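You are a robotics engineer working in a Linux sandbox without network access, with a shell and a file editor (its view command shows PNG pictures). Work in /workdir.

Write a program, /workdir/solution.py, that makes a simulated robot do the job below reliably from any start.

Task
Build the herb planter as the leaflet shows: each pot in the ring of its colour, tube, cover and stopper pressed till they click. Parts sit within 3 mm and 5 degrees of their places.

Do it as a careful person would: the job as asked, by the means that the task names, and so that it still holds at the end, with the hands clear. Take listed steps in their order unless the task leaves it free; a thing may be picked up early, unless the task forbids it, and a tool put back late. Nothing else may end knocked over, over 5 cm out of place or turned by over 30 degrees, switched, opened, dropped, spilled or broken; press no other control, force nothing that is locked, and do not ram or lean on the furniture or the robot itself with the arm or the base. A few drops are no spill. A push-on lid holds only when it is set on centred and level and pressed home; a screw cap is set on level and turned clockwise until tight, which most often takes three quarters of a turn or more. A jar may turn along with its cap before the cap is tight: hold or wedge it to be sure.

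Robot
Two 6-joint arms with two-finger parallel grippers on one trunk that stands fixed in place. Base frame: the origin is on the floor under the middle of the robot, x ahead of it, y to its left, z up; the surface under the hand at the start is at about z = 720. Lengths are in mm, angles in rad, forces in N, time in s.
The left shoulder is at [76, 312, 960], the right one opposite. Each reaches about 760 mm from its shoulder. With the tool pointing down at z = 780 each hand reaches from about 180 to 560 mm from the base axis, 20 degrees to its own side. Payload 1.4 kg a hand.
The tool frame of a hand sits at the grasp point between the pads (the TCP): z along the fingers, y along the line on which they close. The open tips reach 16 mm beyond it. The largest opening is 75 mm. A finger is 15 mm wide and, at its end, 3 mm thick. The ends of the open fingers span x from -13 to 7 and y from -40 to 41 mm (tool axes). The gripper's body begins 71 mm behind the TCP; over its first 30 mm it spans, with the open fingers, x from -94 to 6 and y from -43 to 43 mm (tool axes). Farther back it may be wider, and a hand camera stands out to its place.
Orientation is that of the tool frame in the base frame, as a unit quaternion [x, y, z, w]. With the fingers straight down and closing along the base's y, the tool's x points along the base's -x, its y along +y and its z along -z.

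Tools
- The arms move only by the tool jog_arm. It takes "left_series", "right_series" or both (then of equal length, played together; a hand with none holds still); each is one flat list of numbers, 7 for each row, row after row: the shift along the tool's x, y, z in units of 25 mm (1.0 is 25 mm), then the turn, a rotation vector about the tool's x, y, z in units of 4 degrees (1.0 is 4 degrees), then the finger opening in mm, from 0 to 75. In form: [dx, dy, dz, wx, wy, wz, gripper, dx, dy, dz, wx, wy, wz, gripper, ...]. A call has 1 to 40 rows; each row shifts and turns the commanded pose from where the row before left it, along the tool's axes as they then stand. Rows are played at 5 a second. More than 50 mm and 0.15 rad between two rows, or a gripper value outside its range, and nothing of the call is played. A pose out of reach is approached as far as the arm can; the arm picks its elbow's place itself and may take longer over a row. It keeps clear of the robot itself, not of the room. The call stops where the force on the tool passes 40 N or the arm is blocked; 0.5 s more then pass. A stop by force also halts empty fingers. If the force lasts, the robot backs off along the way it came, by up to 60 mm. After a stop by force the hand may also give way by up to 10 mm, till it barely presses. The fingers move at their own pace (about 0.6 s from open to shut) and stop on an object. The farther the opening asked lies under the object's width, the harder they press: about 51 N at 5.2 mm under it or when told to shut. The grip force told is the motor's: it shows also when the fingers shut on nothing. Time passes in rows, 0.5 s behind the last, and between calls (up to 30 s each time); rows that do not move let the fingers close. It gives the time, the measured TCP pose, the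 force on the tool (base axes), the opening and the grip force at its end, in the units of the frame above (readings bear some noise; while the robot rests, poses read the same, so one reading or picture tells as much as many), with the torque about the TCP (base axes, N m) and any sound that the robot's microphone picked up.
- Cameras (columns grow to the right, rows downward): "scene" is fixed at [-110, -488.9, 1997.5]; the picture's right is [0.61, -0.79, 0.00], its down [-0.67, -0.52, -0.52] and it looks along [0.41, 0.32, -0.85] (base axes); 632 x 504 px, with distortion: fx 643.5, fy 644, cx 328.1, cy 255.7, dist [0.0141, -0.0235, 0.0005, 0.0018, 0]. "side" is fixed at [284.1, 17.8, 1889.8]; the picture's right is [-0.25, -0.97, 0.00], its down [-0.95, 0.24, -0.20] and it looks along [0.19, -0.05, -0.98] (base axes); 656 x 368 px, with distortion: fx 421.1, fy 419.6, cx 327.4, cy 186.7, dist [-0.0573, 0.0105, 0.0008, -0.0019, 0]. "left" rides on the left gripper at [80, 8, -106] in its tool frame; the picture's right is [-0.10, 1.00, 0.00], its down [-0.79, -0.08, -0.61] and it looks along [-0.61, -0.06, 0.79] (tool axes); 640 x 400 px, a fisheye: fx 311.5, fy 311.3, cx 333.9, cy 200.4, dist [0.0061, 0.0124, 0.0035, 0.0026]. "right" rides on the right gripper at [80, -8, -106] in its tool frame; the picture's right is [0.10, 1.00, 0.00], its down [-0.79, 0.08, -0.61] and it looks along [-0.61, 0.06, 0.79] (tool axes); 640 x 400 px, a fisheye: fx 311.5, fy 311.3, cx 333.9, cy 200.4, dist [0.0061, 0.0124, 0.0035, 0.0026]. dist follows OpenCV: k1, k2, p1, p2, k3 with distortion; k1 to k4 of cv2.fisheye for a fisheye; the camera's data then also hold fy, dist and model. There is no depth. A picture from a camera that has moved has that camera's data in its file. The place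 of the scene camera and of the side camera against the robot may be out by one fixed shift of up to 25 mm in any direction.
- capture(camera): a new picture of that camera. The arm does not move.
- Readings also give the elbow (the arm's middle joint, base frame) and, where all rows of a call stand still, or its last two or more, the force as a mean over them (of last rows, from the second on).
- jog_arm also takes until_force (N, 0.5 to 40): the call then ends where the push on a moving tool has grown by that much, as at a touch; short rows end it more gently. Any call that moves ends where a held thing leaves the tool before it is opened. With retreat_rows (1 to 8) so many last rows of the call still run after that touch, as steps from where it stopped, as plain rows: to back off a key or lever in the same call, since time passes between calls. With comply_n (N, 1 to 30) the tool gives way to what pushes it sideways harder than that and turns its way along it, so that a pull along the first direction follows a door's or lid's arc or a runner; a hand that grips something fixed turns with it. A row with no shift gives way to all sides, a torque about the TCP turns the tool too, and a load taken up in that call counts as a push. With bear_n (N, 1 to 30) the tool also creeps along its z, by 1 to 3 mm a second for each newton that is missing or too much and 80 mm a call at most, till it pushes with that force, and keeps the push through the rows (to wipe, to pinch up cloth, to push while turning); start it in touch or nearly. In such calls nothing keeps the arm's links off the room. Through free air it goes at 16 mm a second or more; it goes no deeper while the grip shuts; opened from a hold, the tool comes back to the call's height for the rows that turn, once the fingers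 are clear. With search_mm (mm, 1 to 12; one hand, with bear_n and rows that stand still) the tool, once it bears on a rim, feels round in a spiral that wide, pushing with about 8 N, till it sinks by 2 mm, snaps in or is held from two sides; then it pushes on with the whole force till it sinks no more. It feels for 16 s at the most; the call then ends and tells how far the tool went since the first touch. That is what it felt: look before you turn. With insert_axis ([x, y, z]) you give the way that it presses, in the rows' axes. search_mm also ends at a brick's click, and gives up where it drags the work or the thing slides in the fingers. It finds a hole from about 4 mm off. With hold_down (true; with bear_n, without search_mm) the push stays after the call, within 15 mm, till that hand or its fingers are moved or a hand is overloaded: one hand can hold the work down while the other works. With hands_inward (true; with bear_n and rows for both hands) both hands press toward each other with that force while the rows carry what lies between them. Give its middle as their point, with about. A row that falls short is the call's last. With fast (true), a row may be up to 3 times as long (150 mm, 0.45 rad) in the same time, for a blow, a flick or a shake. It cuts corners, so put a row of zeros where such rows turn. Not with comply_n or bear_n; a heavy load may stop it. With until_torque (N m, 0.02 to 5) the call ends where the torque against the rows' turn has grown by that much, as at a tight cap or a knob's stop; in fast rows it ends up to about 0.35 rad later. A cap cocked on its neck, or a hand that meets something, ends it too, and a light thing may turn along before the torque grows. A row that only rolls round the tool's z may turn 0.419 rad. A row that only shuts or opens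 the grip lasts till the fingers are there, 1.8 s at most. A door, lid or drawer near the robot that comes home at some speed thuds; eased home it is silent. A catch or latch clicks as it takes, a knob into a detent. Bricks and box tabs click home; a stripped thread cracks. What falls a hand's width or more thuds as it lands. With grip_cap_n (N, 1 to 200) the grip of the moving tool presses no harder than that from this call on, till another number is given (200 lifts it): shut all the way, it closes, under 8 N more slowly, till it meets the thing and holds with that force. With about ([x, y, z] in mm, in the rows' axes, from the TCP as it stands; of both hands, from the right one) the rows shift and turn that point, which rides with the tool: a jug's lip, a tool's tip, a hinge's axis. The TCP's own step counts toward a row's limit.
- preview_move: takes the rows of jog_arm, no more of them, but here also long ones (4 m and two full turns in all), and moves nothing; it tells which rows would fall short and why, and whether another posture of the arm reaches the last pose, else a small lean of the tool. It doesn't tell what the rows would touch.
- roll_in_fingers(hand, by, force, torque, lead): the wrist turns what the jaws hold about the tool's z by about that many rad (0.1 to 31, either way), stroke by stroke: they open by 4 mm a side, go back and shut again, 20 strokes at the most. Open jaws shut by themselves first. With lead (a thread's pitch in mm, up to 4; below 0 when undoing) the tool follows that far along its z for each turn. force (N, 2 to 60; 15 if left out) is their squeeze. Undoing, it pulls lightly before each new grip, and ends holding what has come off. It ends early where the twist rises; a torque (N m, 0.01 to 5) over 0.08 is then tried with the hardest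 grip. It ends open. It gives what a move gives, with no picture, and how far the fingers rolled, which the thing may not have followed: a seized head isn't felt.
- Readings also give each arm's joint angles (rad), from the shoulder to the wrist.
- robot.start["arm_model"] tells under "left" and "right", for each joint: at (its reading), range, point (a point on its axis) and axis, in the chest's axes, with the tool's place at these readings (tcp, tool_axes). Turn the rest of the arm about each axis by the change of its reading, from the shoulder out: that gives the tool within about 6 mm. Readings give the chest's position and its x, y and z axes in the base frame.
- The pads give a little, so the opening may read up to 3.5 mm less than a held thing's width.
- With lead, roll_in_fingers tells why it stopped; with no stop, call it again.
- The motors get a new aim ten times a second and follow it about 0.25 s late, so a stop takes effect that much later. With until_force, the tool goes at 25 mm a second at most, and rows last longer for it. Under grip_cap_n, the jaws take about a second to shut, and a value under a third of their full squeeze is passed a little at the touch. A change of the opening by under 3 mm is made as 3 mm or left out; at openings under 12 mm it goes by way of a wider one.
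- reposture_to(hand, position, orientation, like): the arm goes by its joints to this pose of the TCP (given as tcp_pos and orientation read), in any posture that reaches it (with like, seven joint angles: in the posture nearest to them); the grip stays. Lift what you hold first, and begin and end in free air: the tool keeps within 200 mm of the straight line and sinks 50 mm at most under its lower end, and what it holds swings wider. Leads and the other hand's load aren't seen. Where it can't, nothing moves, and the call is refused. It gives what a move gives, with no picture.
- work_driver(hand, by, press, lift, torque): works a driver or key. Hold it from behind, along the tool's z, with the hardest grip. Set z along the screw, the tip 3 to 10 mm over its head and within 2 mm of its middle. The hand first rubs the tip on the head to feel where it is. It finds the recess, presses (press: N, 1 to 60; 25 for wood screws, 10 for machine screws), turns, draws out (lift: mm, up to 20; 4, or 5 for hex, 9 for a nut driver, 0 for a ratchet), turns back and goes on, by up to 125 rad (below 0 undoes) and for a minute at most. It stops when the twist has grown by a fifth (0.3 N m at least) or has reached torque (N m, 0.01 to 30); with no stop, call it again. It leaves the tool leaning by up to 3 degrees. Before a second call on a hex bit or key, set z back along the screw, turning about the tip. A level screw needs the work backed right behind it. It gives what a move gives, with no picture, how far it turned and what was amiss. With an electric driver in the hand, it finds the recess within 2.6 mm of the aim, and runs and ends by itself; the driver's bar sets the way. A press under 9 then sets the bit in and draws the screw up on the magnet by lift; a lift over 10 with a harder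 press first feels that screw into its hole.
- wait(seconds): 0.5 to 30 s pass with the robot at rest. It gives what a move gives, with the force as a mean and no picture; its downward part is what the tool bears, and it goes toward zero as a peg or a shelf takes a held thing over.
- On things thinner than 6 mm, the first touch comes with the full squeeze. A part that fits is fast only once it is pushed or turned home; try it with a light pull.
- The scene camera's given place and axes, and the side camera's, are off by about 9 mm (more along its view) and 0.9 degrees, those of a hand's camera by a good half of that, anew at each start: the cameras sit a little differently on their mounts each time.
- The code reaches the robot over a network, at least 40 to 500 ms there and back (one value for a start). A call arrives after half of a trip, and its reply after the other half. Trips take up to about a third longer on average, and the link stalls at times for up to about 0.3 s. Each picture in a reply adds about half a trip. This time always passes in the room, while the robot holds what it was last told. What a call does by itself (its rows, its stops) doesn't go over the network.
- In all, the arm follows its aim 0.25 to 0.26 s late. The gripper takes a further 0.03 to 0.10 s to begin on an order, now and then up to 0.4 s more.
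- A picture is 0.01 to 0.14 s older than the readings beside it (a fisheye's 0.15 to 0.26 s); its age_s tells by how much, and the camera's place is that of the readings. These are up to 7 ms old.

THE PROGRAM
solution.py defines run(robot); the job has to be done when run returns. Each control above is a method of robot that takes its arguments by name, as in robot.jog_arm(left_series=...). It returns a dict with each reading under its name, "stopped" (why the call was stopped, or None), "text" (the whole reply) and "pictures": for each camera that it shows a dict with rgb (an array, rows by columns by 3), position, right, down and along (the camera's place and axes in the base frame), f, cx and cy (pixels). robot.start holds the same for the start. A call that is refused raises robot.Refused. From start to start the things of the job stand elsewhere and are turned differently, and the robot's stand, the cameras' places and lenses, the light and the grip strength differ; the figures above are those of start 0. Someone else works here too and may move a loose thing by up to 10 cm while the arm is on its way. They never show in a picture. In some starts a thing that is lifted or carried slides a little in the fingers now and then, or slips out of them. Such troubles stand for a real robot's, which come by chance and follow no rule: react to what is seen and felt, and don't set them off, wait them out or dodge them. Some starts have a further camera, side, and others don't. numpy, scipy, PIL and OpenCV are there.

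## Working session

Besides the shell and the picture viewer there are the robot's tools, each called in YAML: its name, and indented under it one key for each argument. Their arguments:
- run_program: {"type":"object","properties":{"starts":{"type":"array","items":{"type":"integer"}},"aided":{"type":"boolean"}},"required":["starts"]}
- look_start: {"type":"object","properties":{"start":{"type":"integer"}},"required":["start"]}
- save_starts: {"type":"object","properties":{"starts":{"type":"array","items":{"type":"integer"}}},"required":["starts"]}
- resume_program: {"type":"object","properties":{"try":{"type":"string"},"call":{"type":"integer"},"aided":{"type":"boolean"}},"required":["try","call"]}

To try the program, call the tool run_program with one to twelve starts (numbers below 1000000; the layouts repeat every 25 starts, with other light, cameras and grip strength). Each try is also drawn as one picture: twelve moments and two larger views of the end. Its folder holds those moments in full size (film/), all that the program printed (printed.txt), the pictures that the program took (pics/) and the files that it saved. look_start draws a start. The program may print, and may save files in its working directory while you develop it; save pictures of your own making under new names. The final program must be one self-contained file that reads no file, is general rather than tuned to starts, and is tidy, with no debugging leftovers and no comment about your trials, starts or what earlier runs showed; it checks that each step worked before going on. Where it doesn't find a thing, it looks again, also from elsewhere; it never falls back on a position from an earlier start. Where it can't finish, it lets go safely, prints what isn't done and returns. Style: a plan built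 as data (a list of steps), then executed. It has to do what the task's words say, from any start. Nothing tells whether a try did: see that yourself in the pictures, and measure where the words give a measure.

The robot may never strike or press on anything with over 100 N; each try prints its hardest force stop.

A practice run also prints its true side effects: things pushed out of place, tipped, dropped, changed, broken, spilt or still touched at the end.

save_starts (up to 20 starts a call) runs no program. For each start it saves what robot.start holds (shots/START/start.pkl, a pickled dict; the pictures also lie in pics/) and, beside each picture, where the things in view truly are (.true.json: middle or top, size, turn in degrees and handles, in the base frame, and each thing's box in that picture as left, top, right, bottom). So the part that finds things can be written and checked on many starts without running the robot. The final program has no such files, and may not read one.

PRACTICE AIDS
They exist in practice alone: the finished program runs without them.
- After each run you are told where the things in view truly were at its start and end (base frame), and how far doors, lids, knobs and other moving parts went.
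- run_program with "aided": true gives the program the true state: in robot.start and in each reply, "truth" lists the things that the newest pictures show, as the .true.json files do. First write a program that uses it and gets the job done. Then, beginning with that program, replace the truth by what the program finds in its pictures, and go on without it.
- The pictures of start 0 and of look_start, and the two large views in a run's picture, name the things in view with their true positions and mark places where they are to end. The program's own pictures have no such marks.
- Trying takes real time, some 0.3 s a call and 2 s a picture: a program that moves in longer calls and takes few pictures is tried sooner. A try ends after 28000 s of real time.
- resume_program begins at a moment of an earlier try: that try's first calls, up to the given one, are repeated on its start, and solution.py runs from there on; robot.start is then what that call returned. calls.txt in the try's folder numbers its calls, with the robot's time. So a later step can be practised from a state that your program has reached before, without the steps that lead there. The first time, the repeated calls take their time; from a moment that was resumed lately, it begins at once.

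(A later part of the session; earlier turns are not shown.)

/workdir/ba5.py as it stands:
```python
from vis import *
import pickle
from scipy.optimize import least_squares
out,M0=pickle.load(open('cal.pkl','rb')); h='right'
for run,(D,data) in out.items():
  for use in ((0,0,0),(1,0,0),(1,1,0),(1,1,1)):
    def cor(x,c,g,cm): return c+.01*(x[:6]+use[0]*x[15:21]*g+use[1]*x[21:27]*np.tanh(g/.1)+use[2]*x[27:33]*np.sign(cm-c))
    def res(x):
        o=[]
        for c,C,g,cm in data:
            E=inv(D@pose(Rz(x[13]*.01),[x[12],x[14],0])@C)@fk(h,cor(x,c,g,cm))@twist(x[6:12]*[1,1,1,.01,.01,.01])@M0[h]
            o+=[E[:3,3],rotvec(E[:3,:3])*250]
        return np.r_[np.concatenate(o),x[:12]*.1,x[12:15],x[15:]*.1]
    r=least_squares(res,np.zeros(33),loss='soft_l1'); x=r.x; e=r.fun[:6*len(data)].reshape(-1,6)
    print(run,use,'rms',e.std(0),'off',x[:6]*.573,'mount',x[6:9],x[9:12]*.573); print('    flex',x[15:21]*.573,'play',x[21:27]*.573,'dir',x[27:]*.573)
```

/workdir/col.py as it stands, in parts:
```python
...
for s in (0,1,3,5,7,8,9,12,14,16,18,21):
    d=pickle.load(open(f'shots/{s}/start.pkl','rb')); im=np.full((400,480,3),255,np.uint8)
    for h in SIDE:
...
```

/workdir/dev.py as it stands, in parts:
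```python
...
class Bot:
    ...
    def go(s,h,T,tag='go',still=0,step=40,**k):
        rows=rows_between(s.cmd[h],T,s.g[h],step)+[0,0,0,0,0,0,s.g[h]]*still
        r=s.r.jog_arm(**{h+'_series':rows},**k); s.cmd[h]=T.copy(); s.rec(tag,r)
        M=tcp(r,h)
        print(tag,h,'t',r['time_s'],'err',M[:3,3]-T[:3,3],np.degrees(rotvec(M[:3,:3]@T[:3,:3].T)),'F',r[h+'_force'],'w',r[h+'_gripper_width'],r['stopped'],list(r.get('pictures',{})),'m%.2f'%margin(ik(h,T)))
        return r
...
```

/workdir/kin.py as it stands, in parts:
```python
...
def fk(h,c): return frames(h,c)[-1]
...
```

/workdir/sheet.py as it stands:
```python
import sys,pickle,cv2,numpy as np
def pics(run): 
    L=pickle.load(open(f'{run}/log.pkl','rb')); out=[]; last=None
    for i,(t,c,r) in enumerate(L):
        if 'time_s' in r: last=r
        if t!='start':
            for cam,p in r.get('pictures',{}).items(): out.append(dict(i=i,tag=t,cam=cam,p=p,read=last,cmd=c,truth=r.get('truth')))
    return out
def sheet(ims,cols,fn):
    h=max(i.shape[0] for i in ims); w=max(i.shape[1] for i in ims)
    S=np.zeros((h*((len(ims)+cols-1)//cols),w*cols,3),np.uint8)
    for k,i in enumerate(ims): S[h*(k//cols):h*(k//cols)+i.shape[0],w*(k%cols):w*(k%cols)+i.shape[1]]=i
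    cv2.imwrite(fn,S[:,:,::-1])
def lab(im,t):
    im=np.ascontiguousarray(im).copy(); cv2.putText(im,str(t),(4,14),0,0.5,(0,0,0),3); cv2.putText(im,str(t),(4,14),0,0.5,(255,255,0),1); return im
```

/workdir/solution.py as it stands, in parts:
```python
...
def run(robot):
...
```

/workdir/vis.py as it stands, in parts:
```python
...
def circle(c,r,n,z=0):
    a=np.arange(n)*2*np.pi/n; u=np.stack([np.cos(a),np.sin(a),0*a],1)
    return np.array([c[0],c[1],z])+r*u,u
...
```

View /workdir/v/a.jpg

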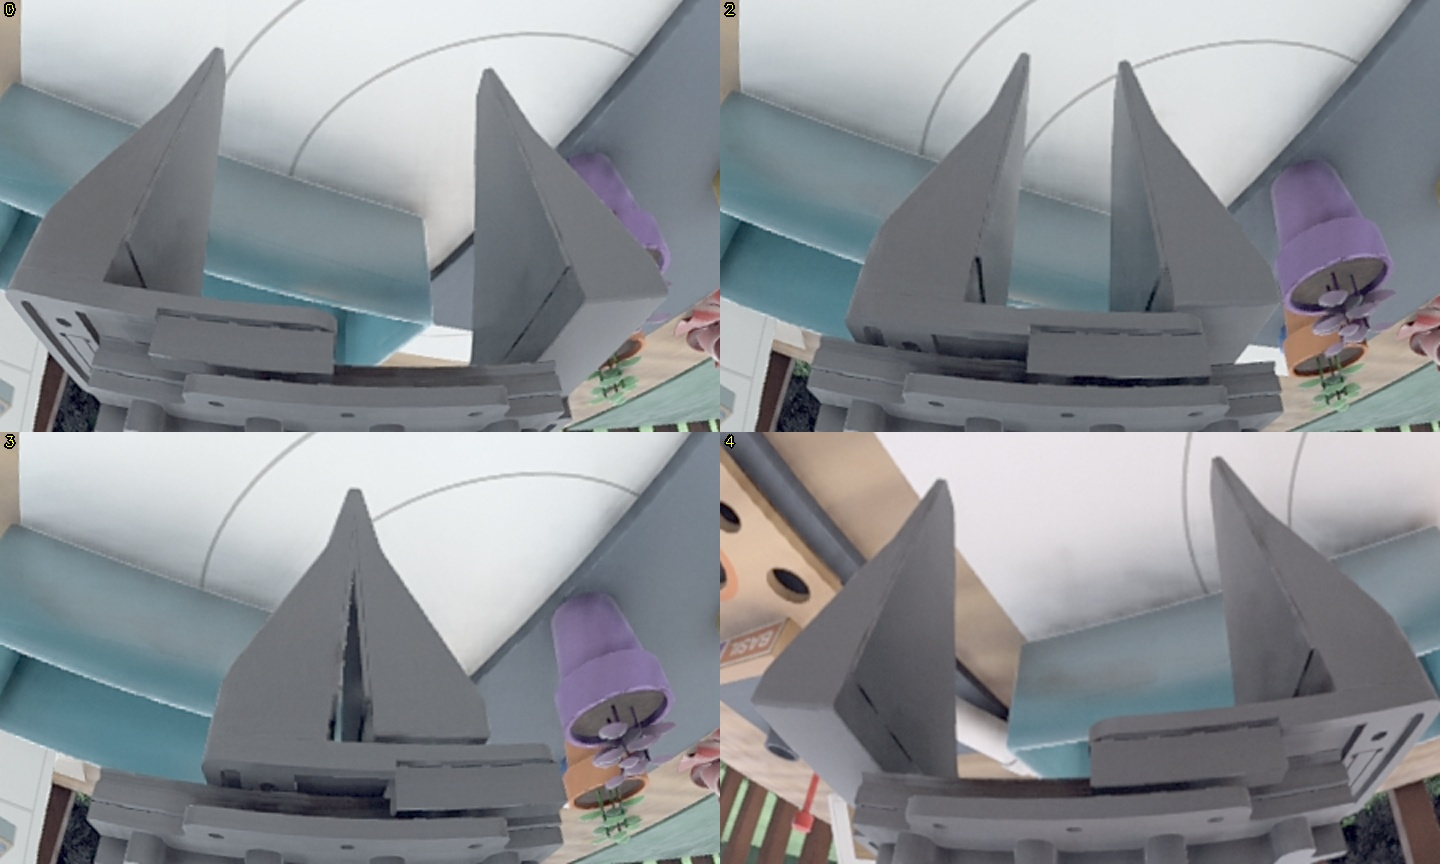

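```bash
mkdir -p /workdir/src && cd /workdir/src && cat > p1_geom.py <<'E'
"""Build the herb planter of the leaflet with two soft arms and their hand cameras.

Lengths are in mm and angles in rad, unless a name says degrees.  A pose is a 4x4 matrix, a twist is
(shift, rotation vector).  PLAN at the end of the file lists the steps; run() executes them.
"""
import itertools
from collections import namedtuple

import cv2
import numpy as np
from scipy.spatial import ConvexHull
from scipy.spatial.transform import Rotation

# ----------------------------------------------------------------------------------------------- geometry

DEG = np.pi / 180
X, Y, Z = np.eye(3)
DOWN = np.diag([-1.0, 1.0, -1.0, 1.0])
TABLE = 720.0


def rot(v):
    return cv2.Rodrigues(np.asarray(v, float).reshape(3))[0]


def pose(p=(0, 0, 0), R=None):
    T = np.eye(4)
    T[:3, 3] = p
    if R is not None:
        T[:3, :3] = R
    return T


def shift(x=0.0, y=0.0, z=0.0):
    return pose((x, y, z))


def turn(axis, angle):
    return pose(R=rot(axis * angle))


def inv(T):
    return pose(-T[:3, :3].T @ T[:3, 3], T[:3, :3].T)


def apply(T, points):
    return np.asarray(points) @ T[:3, :3].T + T[:3, 3]


def norm(v):
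    return np.sqrt(np.sum(np.square(v), axis=-1))


def unit(v):
    return np.asarray(v) / (norm(v)[..., None] + 1e-12)


def twist(x):
    return pose(x[:3], rot(x[3:]))


def untwist(T):
    return np.r_[T[:3, 3], Rotation.from_matrix(T[:3, :3]).as_rotvec()]


def adjoint(T):
    """Matrix that takes a twist given in the frame T into the frame that T is given in."""
    A = np.zeros((6, 6))
    A[:3, :3] = A[3:, 3:] = T[:3, :3]
    A[:3, 3:] = np.cross(T[:3, 3], T[:3, :3].T).T
    return A


def spread(mm, degrees, frame=None):
    """Covariance of a twist, from standard deviations along and about the axes of a frame."""
    C = np.diag(np.r_[np.ones(3) * mm, np.ones(3) * degrees * DEG] ** 2)
    return C if frame is None else adjoint(frame) @ C @ adjoint(frame).T


def angle_between(a, b):
    return float(np.arccos(np.clip(unit(a) @ unit(b), -1, 1)))


def wrap(angle):
    return (angle + np.pi) % (2 * np.pi) - np.pi


def yaw_of(T):
    return float(np.arctan2(T[1, 0], T[0, 0]))


def ramp(x, low, high):
    return np.clip((x - low) / (high - low), 0, 1)


def tool_pose(point, heading, lean):
    """Tool at a point, its fingers leaning from straight down toward a heading."""
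    return pose(point) @ turn(Z, heading) @ turn(Y, -lean) @ DOWN


# --------------------------------------------------------------------------------------------- kinematics

SIDE = {"left": 1, "right": -1}
LINKS = (((60, 300, 960), Z), ((20, 0, 0), Y), ((0, 0, 264), Y), ((245, 0, 60), Y), ((0, 0, -74), X), ((0, 0, 0), Z))
FLANGE = shift(-44, 0, -166.3) @ DOWN
JOINT_LOW = np.array([-2.0, -1.535, 0.035 - np.pi / 2, -1.535 - np.pi / 2, -1.535, -2.059])
JOINT_HIGH = np.array([2.0, 2.059, 3.054 - np.pi / 2, 1.535 - np.pi / 2, 1.535, 2.059])


def joints_from_reading(side, q):
    return np.array([-side * q[0], q[1], q[3] - np.pi / 2, q[4] - np.pi / 2, side * (q[5] - np.pi / 2), side * q[6]])


def reading_from_joints(side, q):
    return [-side * q[0], q[1], 0.0, q[2] + np.pi / 2, q[3] + np.pi / 2, side * q[4] + np.pi / 2, side * q[5]]


def link_frames(side, q):
    T, frames = np.eye(4), []
    for ((x, y, z), axis), angle in zip(LINKS, q):
        T = T @ pose((x, y * side, z), rot(axis * angle))
        frames.append(T)
    return frames


def forward(side, q):
    return link_frames(side, q)[-1] @ FLANGE


def joint_twists(side, q):
    """Base-frame twist of each joint, one to a column."""
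    frames = link_frames(side, q)
    axes = np.array([T[:3, :3] @ axis for T, (_, axis) in zip(frames, LINKS)])
    return np.vstack([np.cross([T[:3, 3] for T in frames], axes).T, axes.T])


def inverse(side, T):
    """Joint angles for a tool pose or a stack of them; NaN where the arm is too short."""
    R = T[..., :3, :3]
    wrist = T[..., :3, 3] - 166.3 * R[..., 2] - 44 * R[..., 0] - [60, 300 * side, 960]
    base = np.arctan2(wrist[..., 1], wrist[..., 0])
    c, s = np.cos(base)[..., None], np.sin(base)[..., None]
    radial, across = c * R[..., 0, :] + s * R[..., 1, :], c * R[..., 1, :] - s * R[..., 0, :]
    pitch = np.arctan2(-radial[..., 2], -R[..., 2, 2])
    r = norm(wrist[..., :2]) - 20 + 74 * np.sin(pitch)
    z = wrist[..., 2] + 74 * np.cos(pitch)
    upper, lower, span = 264, np.hypot(245, 60), np.hypot(r, z)
    span = np.where((span > 120) & (span < upper + lower - 1), span, np.nan)
    shoulder = np.arctan2(r, z) - np.arccos((upper**2 + span**2 - lower**2) / (2 * upper * span))
    elbow = np.pi - np.arccos((upper**2 + lower**2 - span**2) / (2 * upper * lower)) - np.arctan2(245, 60)
    return np.stack([base, shoulder, elbow, pitch - shoulder - elbow, np.arcsin(np.clip(across[..., 2], -1, 1)),
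                     np.arctan2(-across[..., 0], across[..., 1])], -1)


def joint_margin(q):
    """Angle left to the nearest joint limit; negative for a pose out of reach."""
    return np.nan_to_num(np.minimum(q - JOINT_LOW, JOINT_HIGH - q).min(-1), nan=-1.0)


E
cat > p2_shapes.py <<'E'
# ------------------------------------------------------------------------------------------------- shapes

# Hue, its half width (degrees), saturation range and brightness range (relative to the gripper's grey).
COLOURS = {
    "teal": (164, 24, 0.07, 9, 0.1, 99), "blue": (137, 16, 0.33, 9, 0.3, 99), "purple": (70, 34, 0.18, 9, 0.2, 99),
    "orange": (-32, 18, 0.42, 9, 0.2, 99), "yellow": (-80, 18, 0.45, 9, 0.2, 99), "wood": (-53, 28, 0.12, 1.1, 0.3, 99),
    "red": (3, 20, 0.40, 9, 0.2, 99), "slate": (125, 80, 0.04, 0.42, 0.2, 2.2), "white": (0, 360, -1, 0.26, 1.7, 99),
    "grey": (0, 360, -1, 0.40, 0.1, 1.9),
}
COLOUR_INDEX = {name: i for i, name in enumerate(COLOURS)}
COLOUR_TABLE = np.array(list(COLOURS.values()), np.float32)

# Columns of an edge table: point, tangent, direction away from the coloured side, normals of the two faces
# that meet there (the same one twice for a mark on a face), colour index.
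POINT, TANGENT, OUT, FACE, OTHER, COLOUR = (*(slice(i, i + 3) for i in range(0, 15, 3)), 15)


def edge_table(points, tangent, out, face, other, colour):
    table = np.empty((len(points), 16))
    for column, value in zip((POINT, TANGENT, OUT, FACE, OTHER), (points, tangent, out, face, other)):
        table[:, column] = value
    table[:, COLOUR] = COLOUR_INDEX[colour]
    return table


def along(a, b, step):
    a, b = np.asarray(a, float), np.asarray(b, float)
    n = max(1, int(norm(b - a) / step))
    return a + (np.arange(n)[:, None] + 0.5) / n * (b - a)


def straight_edge(a, b, face, other, colour, step, out=None):
    out = unit(np.add(face, other)) if out is None else out
    return edge_table(along(a, b, step), unit(np.subtract(b, a)), out, face, other, colour)


def round_edge(centre, radius, out, face, other, colour, step):
    """Circle about z; the three directions are given as (radial, axial)."""
    a = np.linspace(0, 2 * np.pi, max(12, int(2 * np.pi * radius / step)), endpoint=False)
    radial = np.stack([np.cos(a), np.sin(a), 0 * a], 1)
    directions = [radial * r + Z * z for r, z in (out, face, other)]
    return edge_table(centre + radius * radial, np.cross(Z, radial), *directions, colour)


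def box(xs, ys, zs):
    return np.array(list(itertools.product(xs, ys, zs)), float)


def box_edges(xs, ys, zs, colour, step):
    corners = box(xs, ys, zs)
    edges = []
    for a, b in itertools.combinations(corners, 2):
        if np.count_nonzero(a != b) == 1:
            faces = np.diag(np.sign(a - corners.mean(0)))[a == b]
            edges.append(straight_edge(a, b, *faces, colour, step))
    return edges


def frustum(z0, r0, z1, r1, sides=16):
    a = np.linspace(0, 2 * np.pi, sides, endpoint=False)
    return np.vstack([np.stack([r * np.cos(a), r * np.sin(a), z + 0 * a], 1) for z, r in ((z0, r0), (z1, r1))])


class Shape:
    """A union of convex pieces, with the edges that a camera can see on it."""

    def __init__(self, pieces, edges=(), colour=None):
        self.colour = colour
        self.edges = np.vstack(edges) if len(edges) else np.empty((0, 16))
        self.pieces = pieces
        self.corners = np.vstack(pieces)
        self.centre = (self.corners.min(0) + self.corners.max(0)) / 2
        self.radius = norm(self.corners - self.centre).max()
        planes = [np.unique(ConvexHull(piece).equations.round(5), axis=0) for piece in pieces]
        self.planes = np.array([np.resize(p, (max(map(len, planes)), 4)) for p in planes])

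    def distance(self, points):
        heights = points @ self.planes[..., :3].reshape(-1, 3).T + self.planes[..., 3].ravel()
        return heights.reshape(*points.shape[:-1], *self.planes.shape[:2]).max(-1).min(-1)

    def first_hit(self, eye, points, grow=0.0):
        """Fraction of the way from the eye to each point at which the ray enters the shape."""
        normals = self.planes[..., :3]
        rate = ((points - eye) @ normals.reshape(-1, 3).T).reshape(len(points), *normals.shape[:2]) + 1e-9
        t = (grow - normals @ eye - self.planes[..., 3]) / rate
        enter, leave = np.where(rate < 0, t, 0).max(-1), np.where(rate > 0, t, np.inf).min(-1)
        return np.where(enter < leave, enter, np.inf).min(-1)

    def outline(self, eye):
        view = unit(eye - self.edges[:, POINT])
        a, b = (np.sum(view * self.edges[:, column], 1) for column in (FACE, OTHER))
        return self.edges[np.where(a == b, a > 0.25, a * b < 0)]

    def unhidden_outline(self, eye):
        edges = self.outline(eye)
        hit = self.first_hit(eye, edges[:, POINT] + edges[:, OUT])
        mark = np.all(edges[:, FACE] == edges[:, OTHER], 1)
        return edges[np.where(mark, hit > 0.97, np.isinf(hit))]


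class Lathe(Shape):
    """A round part: a profile of (height, radius, colour of the stretch above) about z."""

    def __init__(self, profile, colour, extra_pieces=(), extra_edges=(), step=2.0):
        self.height = profile[-1][0]
        ring = np.array([(0, 0)] + [(r, z) for z, r, _ in profile] + [(0, self.height)], float)
        normals = unit(np.diff(ring, axis=0)[:, ::-1] * [1, -1])
        pieces, edges, walls = list(extra_pieces), list(extra_edges), []
        for i, (z, r, tint) in enumerate(profile):
            below, above = normals[i], normals[i + 1]
            bend = below[0] * above[1] - below[1] * above[0]
            if bend > 0.1:
                edges.append(round_edge(Z * z, r, unit(below + above), below, above, tint, step))
            if i + 1 < len(profile) and profile[i + 1][0] > z:
                z1, r1, _ = profile[i + 1]
                pieces.append(frustum(z, r, z1, r1))
                if z1 - z > 2.5:
                    walls += [(*p, *above, COLOUR_INDEX[tint]) for p in along((r, z), (r1, z1), step)]
        self.walls = np.array(walls * 2)
        self.sides = np.repeat([1, -1], len(walls))
        super().__init__(pieces, edges, colour)

    def outline(self, eye):
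        r, z, nr, nz, colour = self.walls.T
        cosine = (r - nz * (eye[2] - z) / nr) / (norm(eye[:2]) + 1e-6)
        a = np.arctan2(eye[1], eye[0]) + self.sides * np.arccos(np.clip(cosine, -1, 1))
        c, s = np.cos(a), np.sin(a)
        n = np.stack([nr * c, nr * s, nz], 1)
        walls = np.column_stack([r * c, r * s, z, -nz * c, -nz * s, nr, n, n, -n, colour])
        return np.vstack([super().outline(eye), walls[np.abs(cosine) < 0.98]])


DECK_THICKNESS = 12.0
PLANTER_HEIGHT = 70.0
RINGS = {"orange": (-48, -16), "purple": (19, -16), "yellow": (86, -16)}
TUBE_HOLE, STOPPER_HOLE = (-100, 22), (-100, -28)


def deck_shape():
    edges = []
    for colour, (x, y) in RINGS.items():
        edges.append(round_edge((x, y, 0), 31, (1, 0), (0, 1), (0, 1), colour, 5))
        edges.append(round_edge((x, y, 0), 23.5, (-1, 0), (0, 1), (0, 1), colour, 5))
    for (x, y), radius in ((TUBE_HOLE, 13.3), (STOPPER_HOLE, 10.3)):
        edges.append(round_edge((x, y, 0), radius, (-1, 0), (0, 1), (0, 1), "wood", 3))
    corners = np.array([(-125, -58, 0), (125, -58, 0), (125, 58, 0), (-125, 58, 0)], float)
    for a, b in zip(corners, np.roll(corners, -1, 0)):
        out = np.cross(unit(b - a), Z)
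        edges.append(straight_edge(a, b, Z, out, "wood", 7))
    plate, rail = box((-125, 125), (-58, 58), (-DECK_THICKNESS, 0)), box((-78, 120), (44, 54), (0, 30))
    return Shape([plate, rail], edges, "wood")


def planter_shape():
    xs, ys, zs = (-125, 125), (-58, 58), (0, PLANTER_HEIGHT)
    walls = [box(xs, (s * 55, s * 58), zs) for s in (1, -1)] + [box((s * 122, s * 125), ys, zs) for s in (1, -1)]
    return Shape(walls + [box(xs, ys, (0, 3))], box_edges(xs, ys, zs, "teal", 6), "teal")


def board_shape():
    size = (-135, 135), (-160, 160), (0, 10)
    return Shape([box(*size)], box_edges(*size, "slate", 10), "slate")


def pot_shape(colour):
    profile = [(0, 19, colour), (42, 23, colour), (42, 27, colour), (60, 27, colour)]
    return Lathe(profile, colour, extra_pieces=[frustum(60, 12, 76, 22, 8), frustum(76, 22, 94, 16, 8)], step=3)


def tube_shape():
    profile = [(0, 11.5), (1.5, 13), (58, 13), (58, 15.5), (74, 15.5), (74, 13), (86, 13)]
    return Lathe([(z, r, "white") for z, r in profile], "white")


def cover_shape():
    profile = [(0, 16.7, "blue"), (11, 16.7, "white"), (47, 16.7, "white"), (49, 14.7, "white")]
    band = round_edge(Z * 11, 16.7, (0, 1), (1, 0), (1, 0), "blue", 2)
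    return Lathe(profile, "white", extra_edges=[band])


def stopper_shape():
    return Lathe([(z, r, "blue") for z, r in [(0, 9), (1, 10), (12, 10), (12, 13.5), (23, 13.5)]], "blue")


def float_shape():
    profile = [(0, 8.5, "wood"), (36, 8.5, "wood"), (36, 3, "red"), (84, 3, "red"), (84, 6.5, "red"), (98, 6.5, "red")]
    return Lathe(profile, "red")


E
cat > p3_vision.py <<'E'
# ----------------------------------------------------------------------------------------------- pictures

Fit = namedtuple("Fit", "pose information gradient quality seen")


class Picture:
    """A fisheye picture of a hand camera, with its colours balanced on the gripper's grey."""

    def __init__(self, data):
        self.focal = np.array([data["f"], data.get("fy", data["f"])])
        self.middle = np.array([data["cx"], data["cy"]])
        self.dist = np.array(data["dist"], float)
        rgb = data["rgb"].astype(np.float32)
        self.height, self.width = rgb.shape[:2]
        grey = np.median(rgb[-28:-2, self.width // 2 - 90:self.width // 2 + 110].reshape(-1, 3), 0) + 1
        self.rgb = cv2.GaussianBlur(rgb * (grey.mean() / grey * [0.95, 1.0, 1.08]).astype(np.float32), (0, 0), 0.6)
        self.grey = float(grey.mean())
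        self.smooth = cv2.GaussianBlur(self.rgb, (0, 0), 1.0)
        self.log = np.log(self.smooth + 20)
        self.maps = {}

    def stretch(self, angle):
        return 1 + np.polyval(np.r_[self.dist[3::-1], 0], angle**2)

    def project(self, points):
        r = norm(points[..., :2]) + 1e-9
        angle = np.arctan2(r, points[..., 2])
        return points[..., :2] * (angle * self.stretch(angle) / r)[..., None] * self.focal + self.middle

    def rays(self, pixels):
        m = (pixels - self.middle) / self.focal
        angle = r = norm(m) + 1e-9
        for _ in range(5):
            angle = r / self.stretch(angle)
        return np.concatenate([m * (np.sin(angle) / r)[..., None], np.cos(angle)[..., None]], -1)

    def inside(self, pixels, border=5):
        within = np.all((pixels > border) & (pixels < [self.width - border, self.height - border]), -1)
        return within & (norm((pixels - self.middle) / self.focal) < 1.08)

    def likeness(self, rgb, colour):
        """From 0 to 1, how well RGB values suit a row of the colour table."""
        hue, half, sat_low, sat_high, dark, bright = np.moveaxis(COLOUR_TABLE[colour], -1, 0)
        log = np.log(rgb + 8)
        a, b = log[..., 0] - log[..., 1], log[..., 2] - log[..., 1]
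        saturation, light = np.hypot(a, b), np.log(rgb.mean(-1) / self.grey + 1e-3)
        off = np.abs((np.degrees(np.arctan2(b, a)) - hue + 180) % 360 - 180)
        return (ramp(half - off, -5, 5) * ramp(saturation - sat_low, -0.04, 0.04) * ramp(sat_high - saturation, -0.05, 0.05)
                * ramp(light - np.log(dark), -0.2, 0.2) * ramp(np.log(bright) - light, -0.2, 0.2))

    def colour_map(self, colour):
        if colour not in self.maps:
            self.maps[colour] = self.likeness(self.smooth, colour)
        return self.maps[colour]

    def trace(self, T, edges):
        """Pixels and outward normals of the edges of a shape at the pose T in the camera's frame."""
        points = edges[:, POINT]
        pixels, ahead, beside = self.project(apply(T, [points, points + 0.3 * edges[:, TANGENT],
                                                       points + 0.3 * edges[:, OUT]]))
        normals = unit(ahead - pixels)[:, ::-1] * [1, -1]
        return pixels, normals * np.sign(np.sum((beside - pixels) * normals, 1))[:, None]

    def match(self, T, edges, offsets, gap, hidden=None):
        """How well the outline separates the shape's colour from its surroundings, at each offset in pixels."""
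        pixels, normals = self.trace(T, edges)
        moved = pixels + offsets[:, None]
        limit = [self.width - 1, self.height - 1]
        inner, outer = (np.clip(np.rint(moved + s * gap * normals), 0, limit).astype(int).T for s in (-1, 1))
        like = np.zeros(inner.shape[1:], np.float32)
        for colour in np.unique(edges[:, COLOUR]):
            rows = edges[:, COLOUR] == colour
            like[rows] = self.colour_map(int(colour))[inner[1][rows], inner[0][rows]]
        contrast = norm(self.log[inner[1], inner[0]] - self.log[outer[1], outer[0]])
        score = like * contrast / (contrast + 0.15)
        unseen = ~self.inside(moved).T
        if hidden is not None:
            unseen |= hidden[outer[1], outer[0]] | hidden[inner[1], inner[0]]
        return np.where(unseen, 0.3, score).mean(0)

    def find_edges(self, pixels, normals, colours, reach):
        """Distance along each normal to the best edge, its contrast and the colour likeness inside it."""
        t = np.arange(-reach - 3, reach + 3.01, 0.5)
        profile = 0
        for aside in (-1, 0, 1):
            at = ((pixels + aside * normals[:, ::-1] * [1, -1])[:, None] + t[:, None] * normals[:, None]).astype(np.float32)
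            profile = profile + cv2.remap(self.rgb, at, None, cv2.INTER_LINEAR, borderMode=cv2.BORDER_REPLICATE) / 3
        like = self.likeness(profile, colours.astype(int)[:, None])
        slope = norm(profile[:, 7:-3] - profile[:, 3:-7])
        contrast = slope / (profile[:, 5:-5].mean(-1) + 20)
        within, beyond, t = np.maximum(like[:, :-10], like[:, 2:-8]), like[:, 10:], t[5:-5]
        score = contrast / (contrast + 0.4) * (0.1 + within) * (1.4 - beyond) * np.exp(-0.5 * (t / reach) ** 2)
        peak = (slope[:, 1:-1] >= slope[:, :-2]) & (slope[:, 1:-1] > slope[:, 2:])
        i, k = np.arange(len(pixels)), np.argmax(score[:, 1:-1] * peak, 1) + 1
        a, b, c = slope[i, k - 1], slope[i, k], slope[i, k + 1]
        fine = np.clip(0.5 * (a - c) / np.minimum(a - 2 * b + c, -1e-6), -1, 1)
        return t[k] + 0.5 * fine, contrast[i, k] * peak[i, k - 1], within[i, k]

    def visible_edges(self, shape, T, screens):
        """The outline of a shape, less what the screens (shape, pose, margin) hide."""
        edges = shape.unhidden_outline(inv(T)[:3, 3])
        points = apply(T, edges[:, POINT])
        seen = self.inside(self.project(points))
        for screen, where, margin in screens:
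            back = inv(where)
            seen[seen] = screen.first_hit(back[:3, 3], apply(back, points[seen]), margin) > 1
        return edges[seen], seen.sum() / max(1, len(seen))

    def slide(self, shape, T, screens, window):
        """Move a pose across the line of sight to where its outline matches best."""
        edges, _ = self.visible_edges(shape, T, screens)
        if len(edges) < 8:
            return T
        step = max(2.0, window / 10)
        offsets = step * np.array(list(itertools.product(np.arange(-(window // step), window // step + 1), repeat=2)))
        score = self.match(T, edges[::1 + len(edges) // 120], offsets, 1 + 0.75 * step)
        return self.moved(shape, T, offsets[np.argmax(score - 0.05 * (norm(offsets) / window) ** 2)])

    def moved(self, shape, T, offset):
        centre = apply(T, shape.centre)
        return pose(self.rays(self.project(centre) + offset) * norm(centre) - centre) @ T

    def fit(self, shape, expected, covariance, screens, start=None, reaches=(6, 5, 4, 3, 2, 2)):
        """Pose of a shape in the camera's frame from its edges; None if too little of it shows."""
        T = expected if start is None else start
        prior = np.zeros((7, 7))
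        prior[:6, :6], prior[6, 6] = np.linalg.inv(covariance), 1 / 0.3**2
        for reach in reaches:
            edges, seen = self.visible_edges(shape, T, screens)
            if len(edges) < 12:
                return None
            pixels, normals = self.trace(T, edges)
            gap, contrast, like = self.find_edges(pixels, normals, edges[:, COLOUR], reach)
            nudged = self.project(apply(T, edges[:, POINT] + 0.1 * np.eye(3)[:, None]))
            slope = np.sum((nudged - pixels) * normals, -1).T / 0.1
            J = np.column_stack([slope, np.cross(edges[:, POINT], slope), np.ones(len(edges))])
            trust = ramp(contrast, 0.03, 0.2) * (0.1 + 0.9 * like) * min(1, 50 / len(edges)) / 0.45**2
            error, step = np.r_[untwist(inv(expected) @ T), 0], np.zeros(7)
            for scale in (reach, 0.5 * reach, 0.35 * reach):
                weight = trust / (1 + ((gap - J @ step) / scale) ** 2) ** 2
                A, b = J.T * weight @ J, J.T * weight @ gap
                step = np.linalg.solve(A + prior, b - prior @ error)
            T = T @ twist(step[:6])
        good = (np.abs(gap - J @ step) < 1.0) * ramp(contrast, 0.03, 0.08) * ramp(like, 0.1, 0.5)
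        bias = A[:6, 6] / (A[6, 6] + prior[6, 6])
        information = A[:6, :6] - np.outer(bias, A[:6, 6])
        return Fit(T, information, b[:6] - bias * b[6] - information @ step[:6], good.mean(), seen)


E
cd /workdir && cat > lib.py <<'E'
import glob,pickle,json
for f in sorted(glob.glob('/workdir/src/p*.py')): exec(compile(open(f).read(),f,'exec'))
np.set_printoptions(precision=2,suppress=True,linewidth=200)
from sheet import sheet,lab,pics
def draw(pic,shape,T,screens=(),k=1,im=None,col=(0,255,0)):
    if im is None: im=cv2.resize(np.clip(255*(pic.rgb/255)**.7,0,255).astype(np.uint8),None,fx=k,fy=k,interpolation=cv2.INTER_CUBIC)
    e,_=pic.visible_edges(shape,T,screens)
    if len(e):
        for u,v in pic.trace(T,e)[0]: cv2.circle(im,(int(round((u+.5)*k*8-4)),int(round((v+.5)*k*8-4))),6,col,-1,cv2.LINE_AA,3)
    return im
def crop(pic,shape,T,screens=(),size=300,t=''):
    c=apply(T,shape.centre); uv=pic.project(c); r=max(20,1.15*shape.radius*311/norm(c)); k=size/2/r
    M=np.array([[k,0,size/2-k*uv[0]],[0,k,size/2-k*uv[1]]])
    im=cv2.warpAffine(np.clip(255*(pic.rgb/255)**.7,0,255).astype(np.uint8),M,(size,size),flags=cv2.INTER_CUBIC)
    e,_=pic.visible_edges(shape,T,screens)
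    if len(e):
        for u,v in pic.trace(T,e)[0]@M[:,:2].T+M[:,2]: cv2.circle(im,(int(u*8),int(v*8)),6,(0,255,0),-1,cv2.LINE_AA,3)
    return lab(im,t)
def mount0(h):
    s=SIDE[h]; U,_,V=np.linalg.svd(np.array([[-.098*s,-.7866,-.610],[.9951,-.0785*s,-.059*s],[0,-.613,.790]])); return pose((79.5,7.65*s,-106.3),U@V)
E
python - <<'E'
from lib import *
import kin
q=np.array([.2,.3,.1,-.7,.2,.5]); print(abs(forward(-1,q)-kin.fk('right',q)).max(), inverse(-1,forward(-1,q))-q)
E
python ba5.py | grep '(0, 0, 0)'
```

```text
0.0 [-0.  0. -0.  0.  0.  0.]
009_start22 (0, 0, 0) rms [1.05 1.09 0.88 0.98 1.32 0.84] off [ 0.61 -0.44  1.57 -2.87 -1.29 -1.09] mount [-1.41  1.23 -1.03] [0.14 0.12 0.77]
009_start12 (0, 0, 0) rms [0.95 1.46 0.84 0.93 1.18 0.85] off [ 0.84  0.12  0.72  0.9  -0.89 -0.19] mount [-7.15  2.64  8.22] [-0.33 -0.59 -0.44]
```

```bash
cd /workdir && cat > fing.py <<'E'
from lib import *
from scipy.optimize import least_squares
views=[]
for run in ('009_start22','009_start12'):
    for p in pics('runs/'+run)[:8]: views.append((run+p['cam'],p['cam'],p['read'][p['cam']+'_gripper_width'],Picture(p['p'])))
for s in range(25):
    d=pickle.load(open(f'shots/{s}/start.pkl','rb'))
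    for h in SIDE:
        if s not in (12,22): views.append((f'{s}{h}',h,d[h+'_gripper_width'],Picture(d['pictures'][h])))
keys=list(dict.fromkeys(v[0] for v in views))
# params: outer polyline 4 pts, inner tip corner, inner polyline 3 pts
g0=np.array([[6,2.5,16],[6,6.5,-5],[6,21,-42],[6,21,-55],[6,0,16],[-6,0,16],[-27,0.5,-4],[-50,1,-21]],float)
def edges(g,w):
    E=[]
    for s in (1,-1):
        G=(g+[0,w/2,0])*[1,s,1]; y=Y*s
        for a,b,out,st,t0,t1 in ((0,1,y,2,.1,.85),(1,2,y,3,.1,.85),(4,0,Z,.8,.2,.8),(4,5,-y,3,.3,.8),(5,6,-y,3,.15,1),(6,7,-y,3,0,1)):
            if w<20 and a>=4 and b>0: continue
            n=max(2,int(norm(g0[a]-g0[b])*(t1-t0)/st)); t=np.linspace(t0,t1,n)[:,None]
            E.append(edge_table(G[a]*(1-t)+G[b]*t,unit(G[b]-G[a]),out,out,-out,'grey'))
    return np.vstack(E)
sc=np.array([1,1,1,DEG,DEG,DEG])
M={k:np.zeros(6) for k in keys}; ba={'009_start22right':[-1.41,1.23,-1.03,.14,.12,.77],'009_start12right':[-7.15,2.64,8.22,-.33,-.59,-.44]}
def cam(k,h,m):
    return pose(m[:3])@pose(mount0(h)[:3,3],rot(m[3:]*DEG)@mount0(h)[:3,:3])
for k,m in ba.items():
    T=twist(np.array(m)*sc)@mount0('right'); ba[k]=np.r_[T[:3,3]-mount0('right')[:3,3],m[3:]]
g=g0.copy()
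class S: centre=np.array([0,0,0.])
for k,h,w,pic in views:
    if w>70:
        best=[]
        for dz in (-10,-5,0,5,10):
            T=inv(cam(k,h,np.array([-.55*dz,0,.83*dz,0,0,0]))); off=3.*np.array(list(itertools.product(range(-13,14),repeat=2)))
            s=pic.match(T,edges(g,w),off,4); T2=pic.moved(S,T,off[s.argmax()]); best.append((s.max(),list(inv(T2)[:3,3]-mount0(h)[:3,3])))
        M[k]=np.r_[max(best)[1],0,0,0]
for it,reach in enumerate((8,8,6,5,4,3,2,2,2)):
    meas=[]
    for k,h,w,pic in views:
        e=edges(g,w); uv,n=pic.trace(inv(cam(k,h,M[k])),e); d,c,l=pic.find_edges(uv,n,e[:,COLOUR],reach)
        meas.append((uv+d[:,None]*n,n,ramp(c,.1,.4)*(.2+.8*l)))
    def rv(i,g,m):
        k,h,w,pic=views[i]; uv,n,wt=meas[i]
        return np.sum((pic.project(apply(inv(cam(k,h,m)),edges(g,w)[:,POINT]))-uv)*n,1)*wt/.4
    for inner in range(3):
        N=24+6*len(keys); A=np.zeros((N,N)); b=np.zeros(N); R=[]
        for i,(k,*_) in enumerate(views):
            r=rv(i,g,M[k]); R.append(r); j=24+6*keys.index(k); idx=np.r_[:24,j:j+6]
            J=np.stack([(rv(i,g+e[:24].reshape(8,3)*.01,M[k]+e[24:]*.01)-r)/.01 for e in np.eye(30)],1); W=1/(1+(r/reach)**2)**2
            A[np.ix_(idx,idx)]+=J.T*W@J; b[idx]-=J.T*W@r
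        x=np.r_[(g-g0).ravel(),np.concatenate([M[k]-ba.get(k,0) for k in keys])]
        pw=np.r_[np.full(24,1/(3. if it>1 else .3)),np.concatenate([[.6]*3+[3]*3 if k in ba else [.25]*3+[2.5]*3 for k in keys])]**2
        dx=np.linalg.solve(A+np.diag(pw),b-pw*x); g=g+dx[:24].reshape(8,3)
        for j,k in enumerate(keys): M[k]=M[k]+dx[24+6*j:30+6*j]
    print(it,np.median(np.abs(np.concatenate(R)))*.4)
print(g); A=np.array([M[k] for k in keys]); print('sd',A.std(0),'max',abs(A).max(0)); 
for h in SIDE: print(h,np.mean([M[k] for k in keys if k.endswith(h)],0))
for k in keys[:4]: print(k,M[k],ba.get(k))
print(np.array([np.mean(abs(r)<2) for r in R]))
pickle.dump((g,{k:cam(k,'left' if k.endswith('left') else 'right',M[k]) for k in keys}),open('fing.pkl','wb'))
E
python fing.py
```

```text
0 0.18688554864185739
1 0.15661187284708533
2 0.13420762389738913
3 0.12151022012853524
4 0.11720117155501414
5 0.10541491553854794
6 0.09597670716356815
7 0.09618086512197549
8 0.09563043273618677
[[  5.24   2.74  16.13]
 [  7.24   6.33 -13.49]
 [  8.13  17.83 -43.2 ]
 [  6.    21.   -55.  ]
 [  4.77   0.11  15.96]
 [ -5.75   0.07  15.96]
 [-18.34  -0.01   1.28]
 [-42.29   1.39 -26.99]]
sd [4.64 2.77 4.87 0.31 0.3  0.29] max [10.48  7.45 10.91  0.72  0.74  0.71]
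left [ 0.5  -0.6   0.01 -0.19  0.03 -0.2 ]
right [-1.77  1.07  0.42  0.18 -0.06  0.03]
009_start22right [-2.27  3.03  1.95  0.19  0.28  0.71] [-1.54  2.56 -1.21  0.14  0.12  0.77]
009_start22left [-7.88 -1.11  2.08  0.04 -0.39 -0.41] None
009_start12right [-7.04  3.02  9.17 -0.25 -0.49 -0.01] [-6.12  1.42  9.09 -0.33 -0.59 -0.44]
009_start12left [ 5.03 -3.37 -2.68 -0.13  0.46 -0.25] None
[1.   0.99 0.71 0.66 0.97 0.99 0.72 0.61 1.   0.99 0.71 0.68 1.   0.97 0.74 0.63 1.   0.99 1.   0.99 1.   0.99 1.   0.99 1.   1.   0.99 0.96 0.99 1.   0.99 0.99 1.   0.96 0.95 0.99 0.97 1.   1.
 0.99 0.97 0.97 1.   1.   1.   0.99 0.97 1.   0.99 0.96 1.   1.   0.99 0.99 0.97 0.99 0.97 0.96 0.96 0.99 1.   0.97]
```

```bash
cd /workdir && cat >> fing.py <<'E'
ims=[]
for i in (0,2,3,14):
    k,h,w,pic=views[i]; e=edges(g,w); uv,n=pic.trace(inv(cam(k,h,M[k])),e); K=3
    im=cv2.resize(np.clip(255*(pic.rgb/255)**.6,0,255).astype(np.uint8),None,fx=K,fy=K,interpolation=cv2.INTER_CUBIC)
    for u,v in uv: cv2.circle(im,(int((u+.5)*K),int((v+.5)*K)),1,(255,0,0),-1)
    ims.append(im[140*K:300*K,(130 if i==0 else 220)*K:(350 if i==0 else 440)*K])
sheet(ims,2,'v/a.jpg')
E
python fing.py >/dev/null
```

```text
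(no output)
```

View /workdir/v/a.jpg

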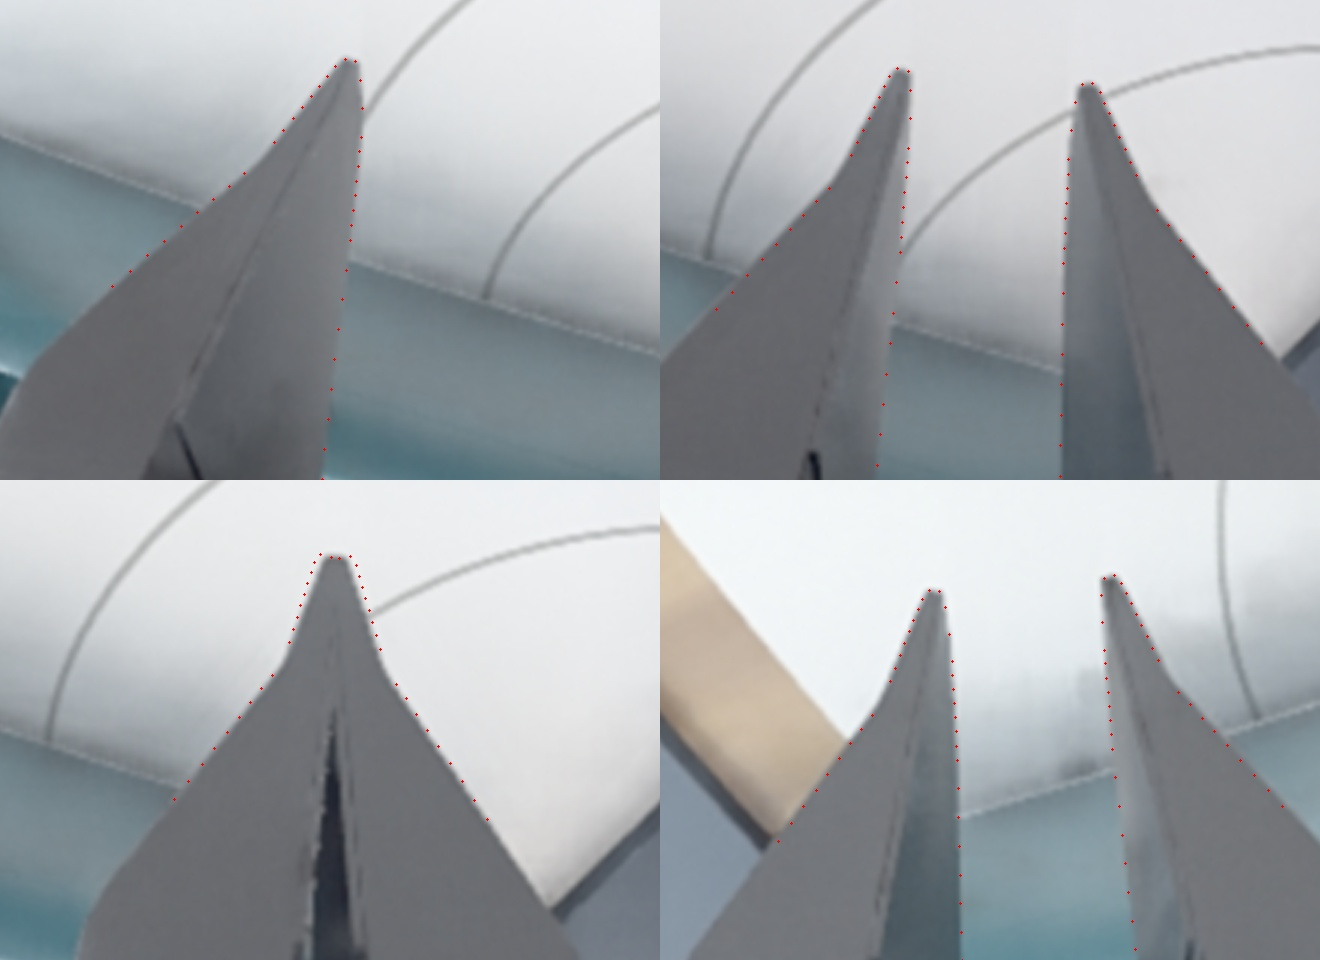

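```bash
cd /workdir && sed -i 's|W=1/(1+(r/reach)\*\*2)\*\*2|W=1/(1+(r/reach)**2)**2 if i>15 else 3/(1+(r/6)**2)**2|; s|(8,8,6,5,4,3,2,2,2)|(8,8,6,5,4,3,3,3,2,2,2,2)|' fing.py && python fing.py | tail -22 && python - <<'E'
exec(open('/workdir/fing.py').read().split("print(g)")[0].replace("print(it,","(it,"))
for i in range(4): print(views[i][2],(R[i]*.4).round(1)[:len(R[i])//2])
E
```

```text
7 0.11499937187441248
8 0.1096236955093552
9 0.1098768657879429
10 0.11046811007301519
11 0.10834542484490338
[[  6.8    1.93  13.42]
 [  7.25   6.4  -13.62]
 [  8.    17.99 -43.11]
 [  6.    21.   -55.  ]
 [  5.     0.03  15.7 ]
 [ -5.84   0.1   16.1 ]
 [-18.01  -0.05   1.57]
 [-43.53   1.57 -27.49]]
sd [4.71 2.77 4.84 0.31 0.28 0.31] max [10.6   7.55 11.03  0.7   0.68  0.76]
left [ 0.52 -0.74  0.13 -0.19  0.02 -0.26]
right [-1.79  1.14  0.49  0.17 -0.05  0.06]
009_start22right [-2.37  3.15  2.06  0.19  0.28  0.76] [-1.54  2.56 -1.21  0.14  0.12  0.77]
009_start22left [-8.1  -1.2   2.03  0.04 -0.29 -0.45] None
009_start12right [-7.16  3.15  9.22 -0.27 -0.46  0.07] [-6.12  1.42  9.09 -0.33 -0.59 -0.44]
009_start12left [ 5.11 -3.42 -2.42 -0.11  0.35 -0.3 ] None
[1.   0.99 0.66 0.97 0.99 0.97 0.7  0.79 1.   1.   0.58 0.95 0.99 0.96 0.71 0.95 1.   0.99 1.   0.97 1.   0.97 1.   0.99 1.   1.   1.   0.96 0.99 1.   0.99 0.97 1.   0.96 0.96 0.99 0.97 1.   1.
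 1.   0.99 0.97 1.   0.99 1.   0.99 0.97 1.   0.99 0.97 0.99 1.   0.99 0.99 0.97 0.99 0.97 0.97 0.95 0.99 1.   0.97]
74.9 [ 0.4  0.3  0.4  0.4  0.4  0.5  0.6  0.5  0.6  0.7 -0.1  0.2  0.1  0.   0.   0.  -0.   0.6  0.2  0.   0.1  0.1  0.2  0.2  0.3 -0.3 -0.3 -0.4 -0.2 -0.3 -0.2 -0.1 -0.4 -0.4 -0.6 -0.2 -0.  -0.3]
49.9 [-0.2 -0.2 -0.2 -0.3 -0.1 -0.2 -0.2 -0.2  0.  -0.  -0.1 -0.1  0.1  0.1 -0.2 -0.4  0.2  0.4  0.3 -0.1  0.2 -0.   0.3  0.3  0.2  0.1  0.  -0.2  0.2  0.2 -0.3 -0.4 -0.1  0.3  0.1  0.1  0.2  0. ]
25.0 [-0.8 -0.7 -0.9 -0.9 -0.9 -0.9 -1.  -1.1 -0.8 -0.9 -0.7 -0.8 -0.9 -0.9 -0.7 -0.9 -0.9  0.5  0.1  0.1  0.3 -0.3 -0.3  0.1  0.2  0.   0.1 -0.1  0.1  0.1  0.1  0.2  0.3  0.3  0.2  0.1  0.1  0. ]
0.0 [ 0.8  0.8  0.6  0.6  0.6  0.5  0.6  0.5  0.7  0.7  0.5  0.6  0.6  0.5  0.4  0.5  0.4 -0.5  0.1]
```

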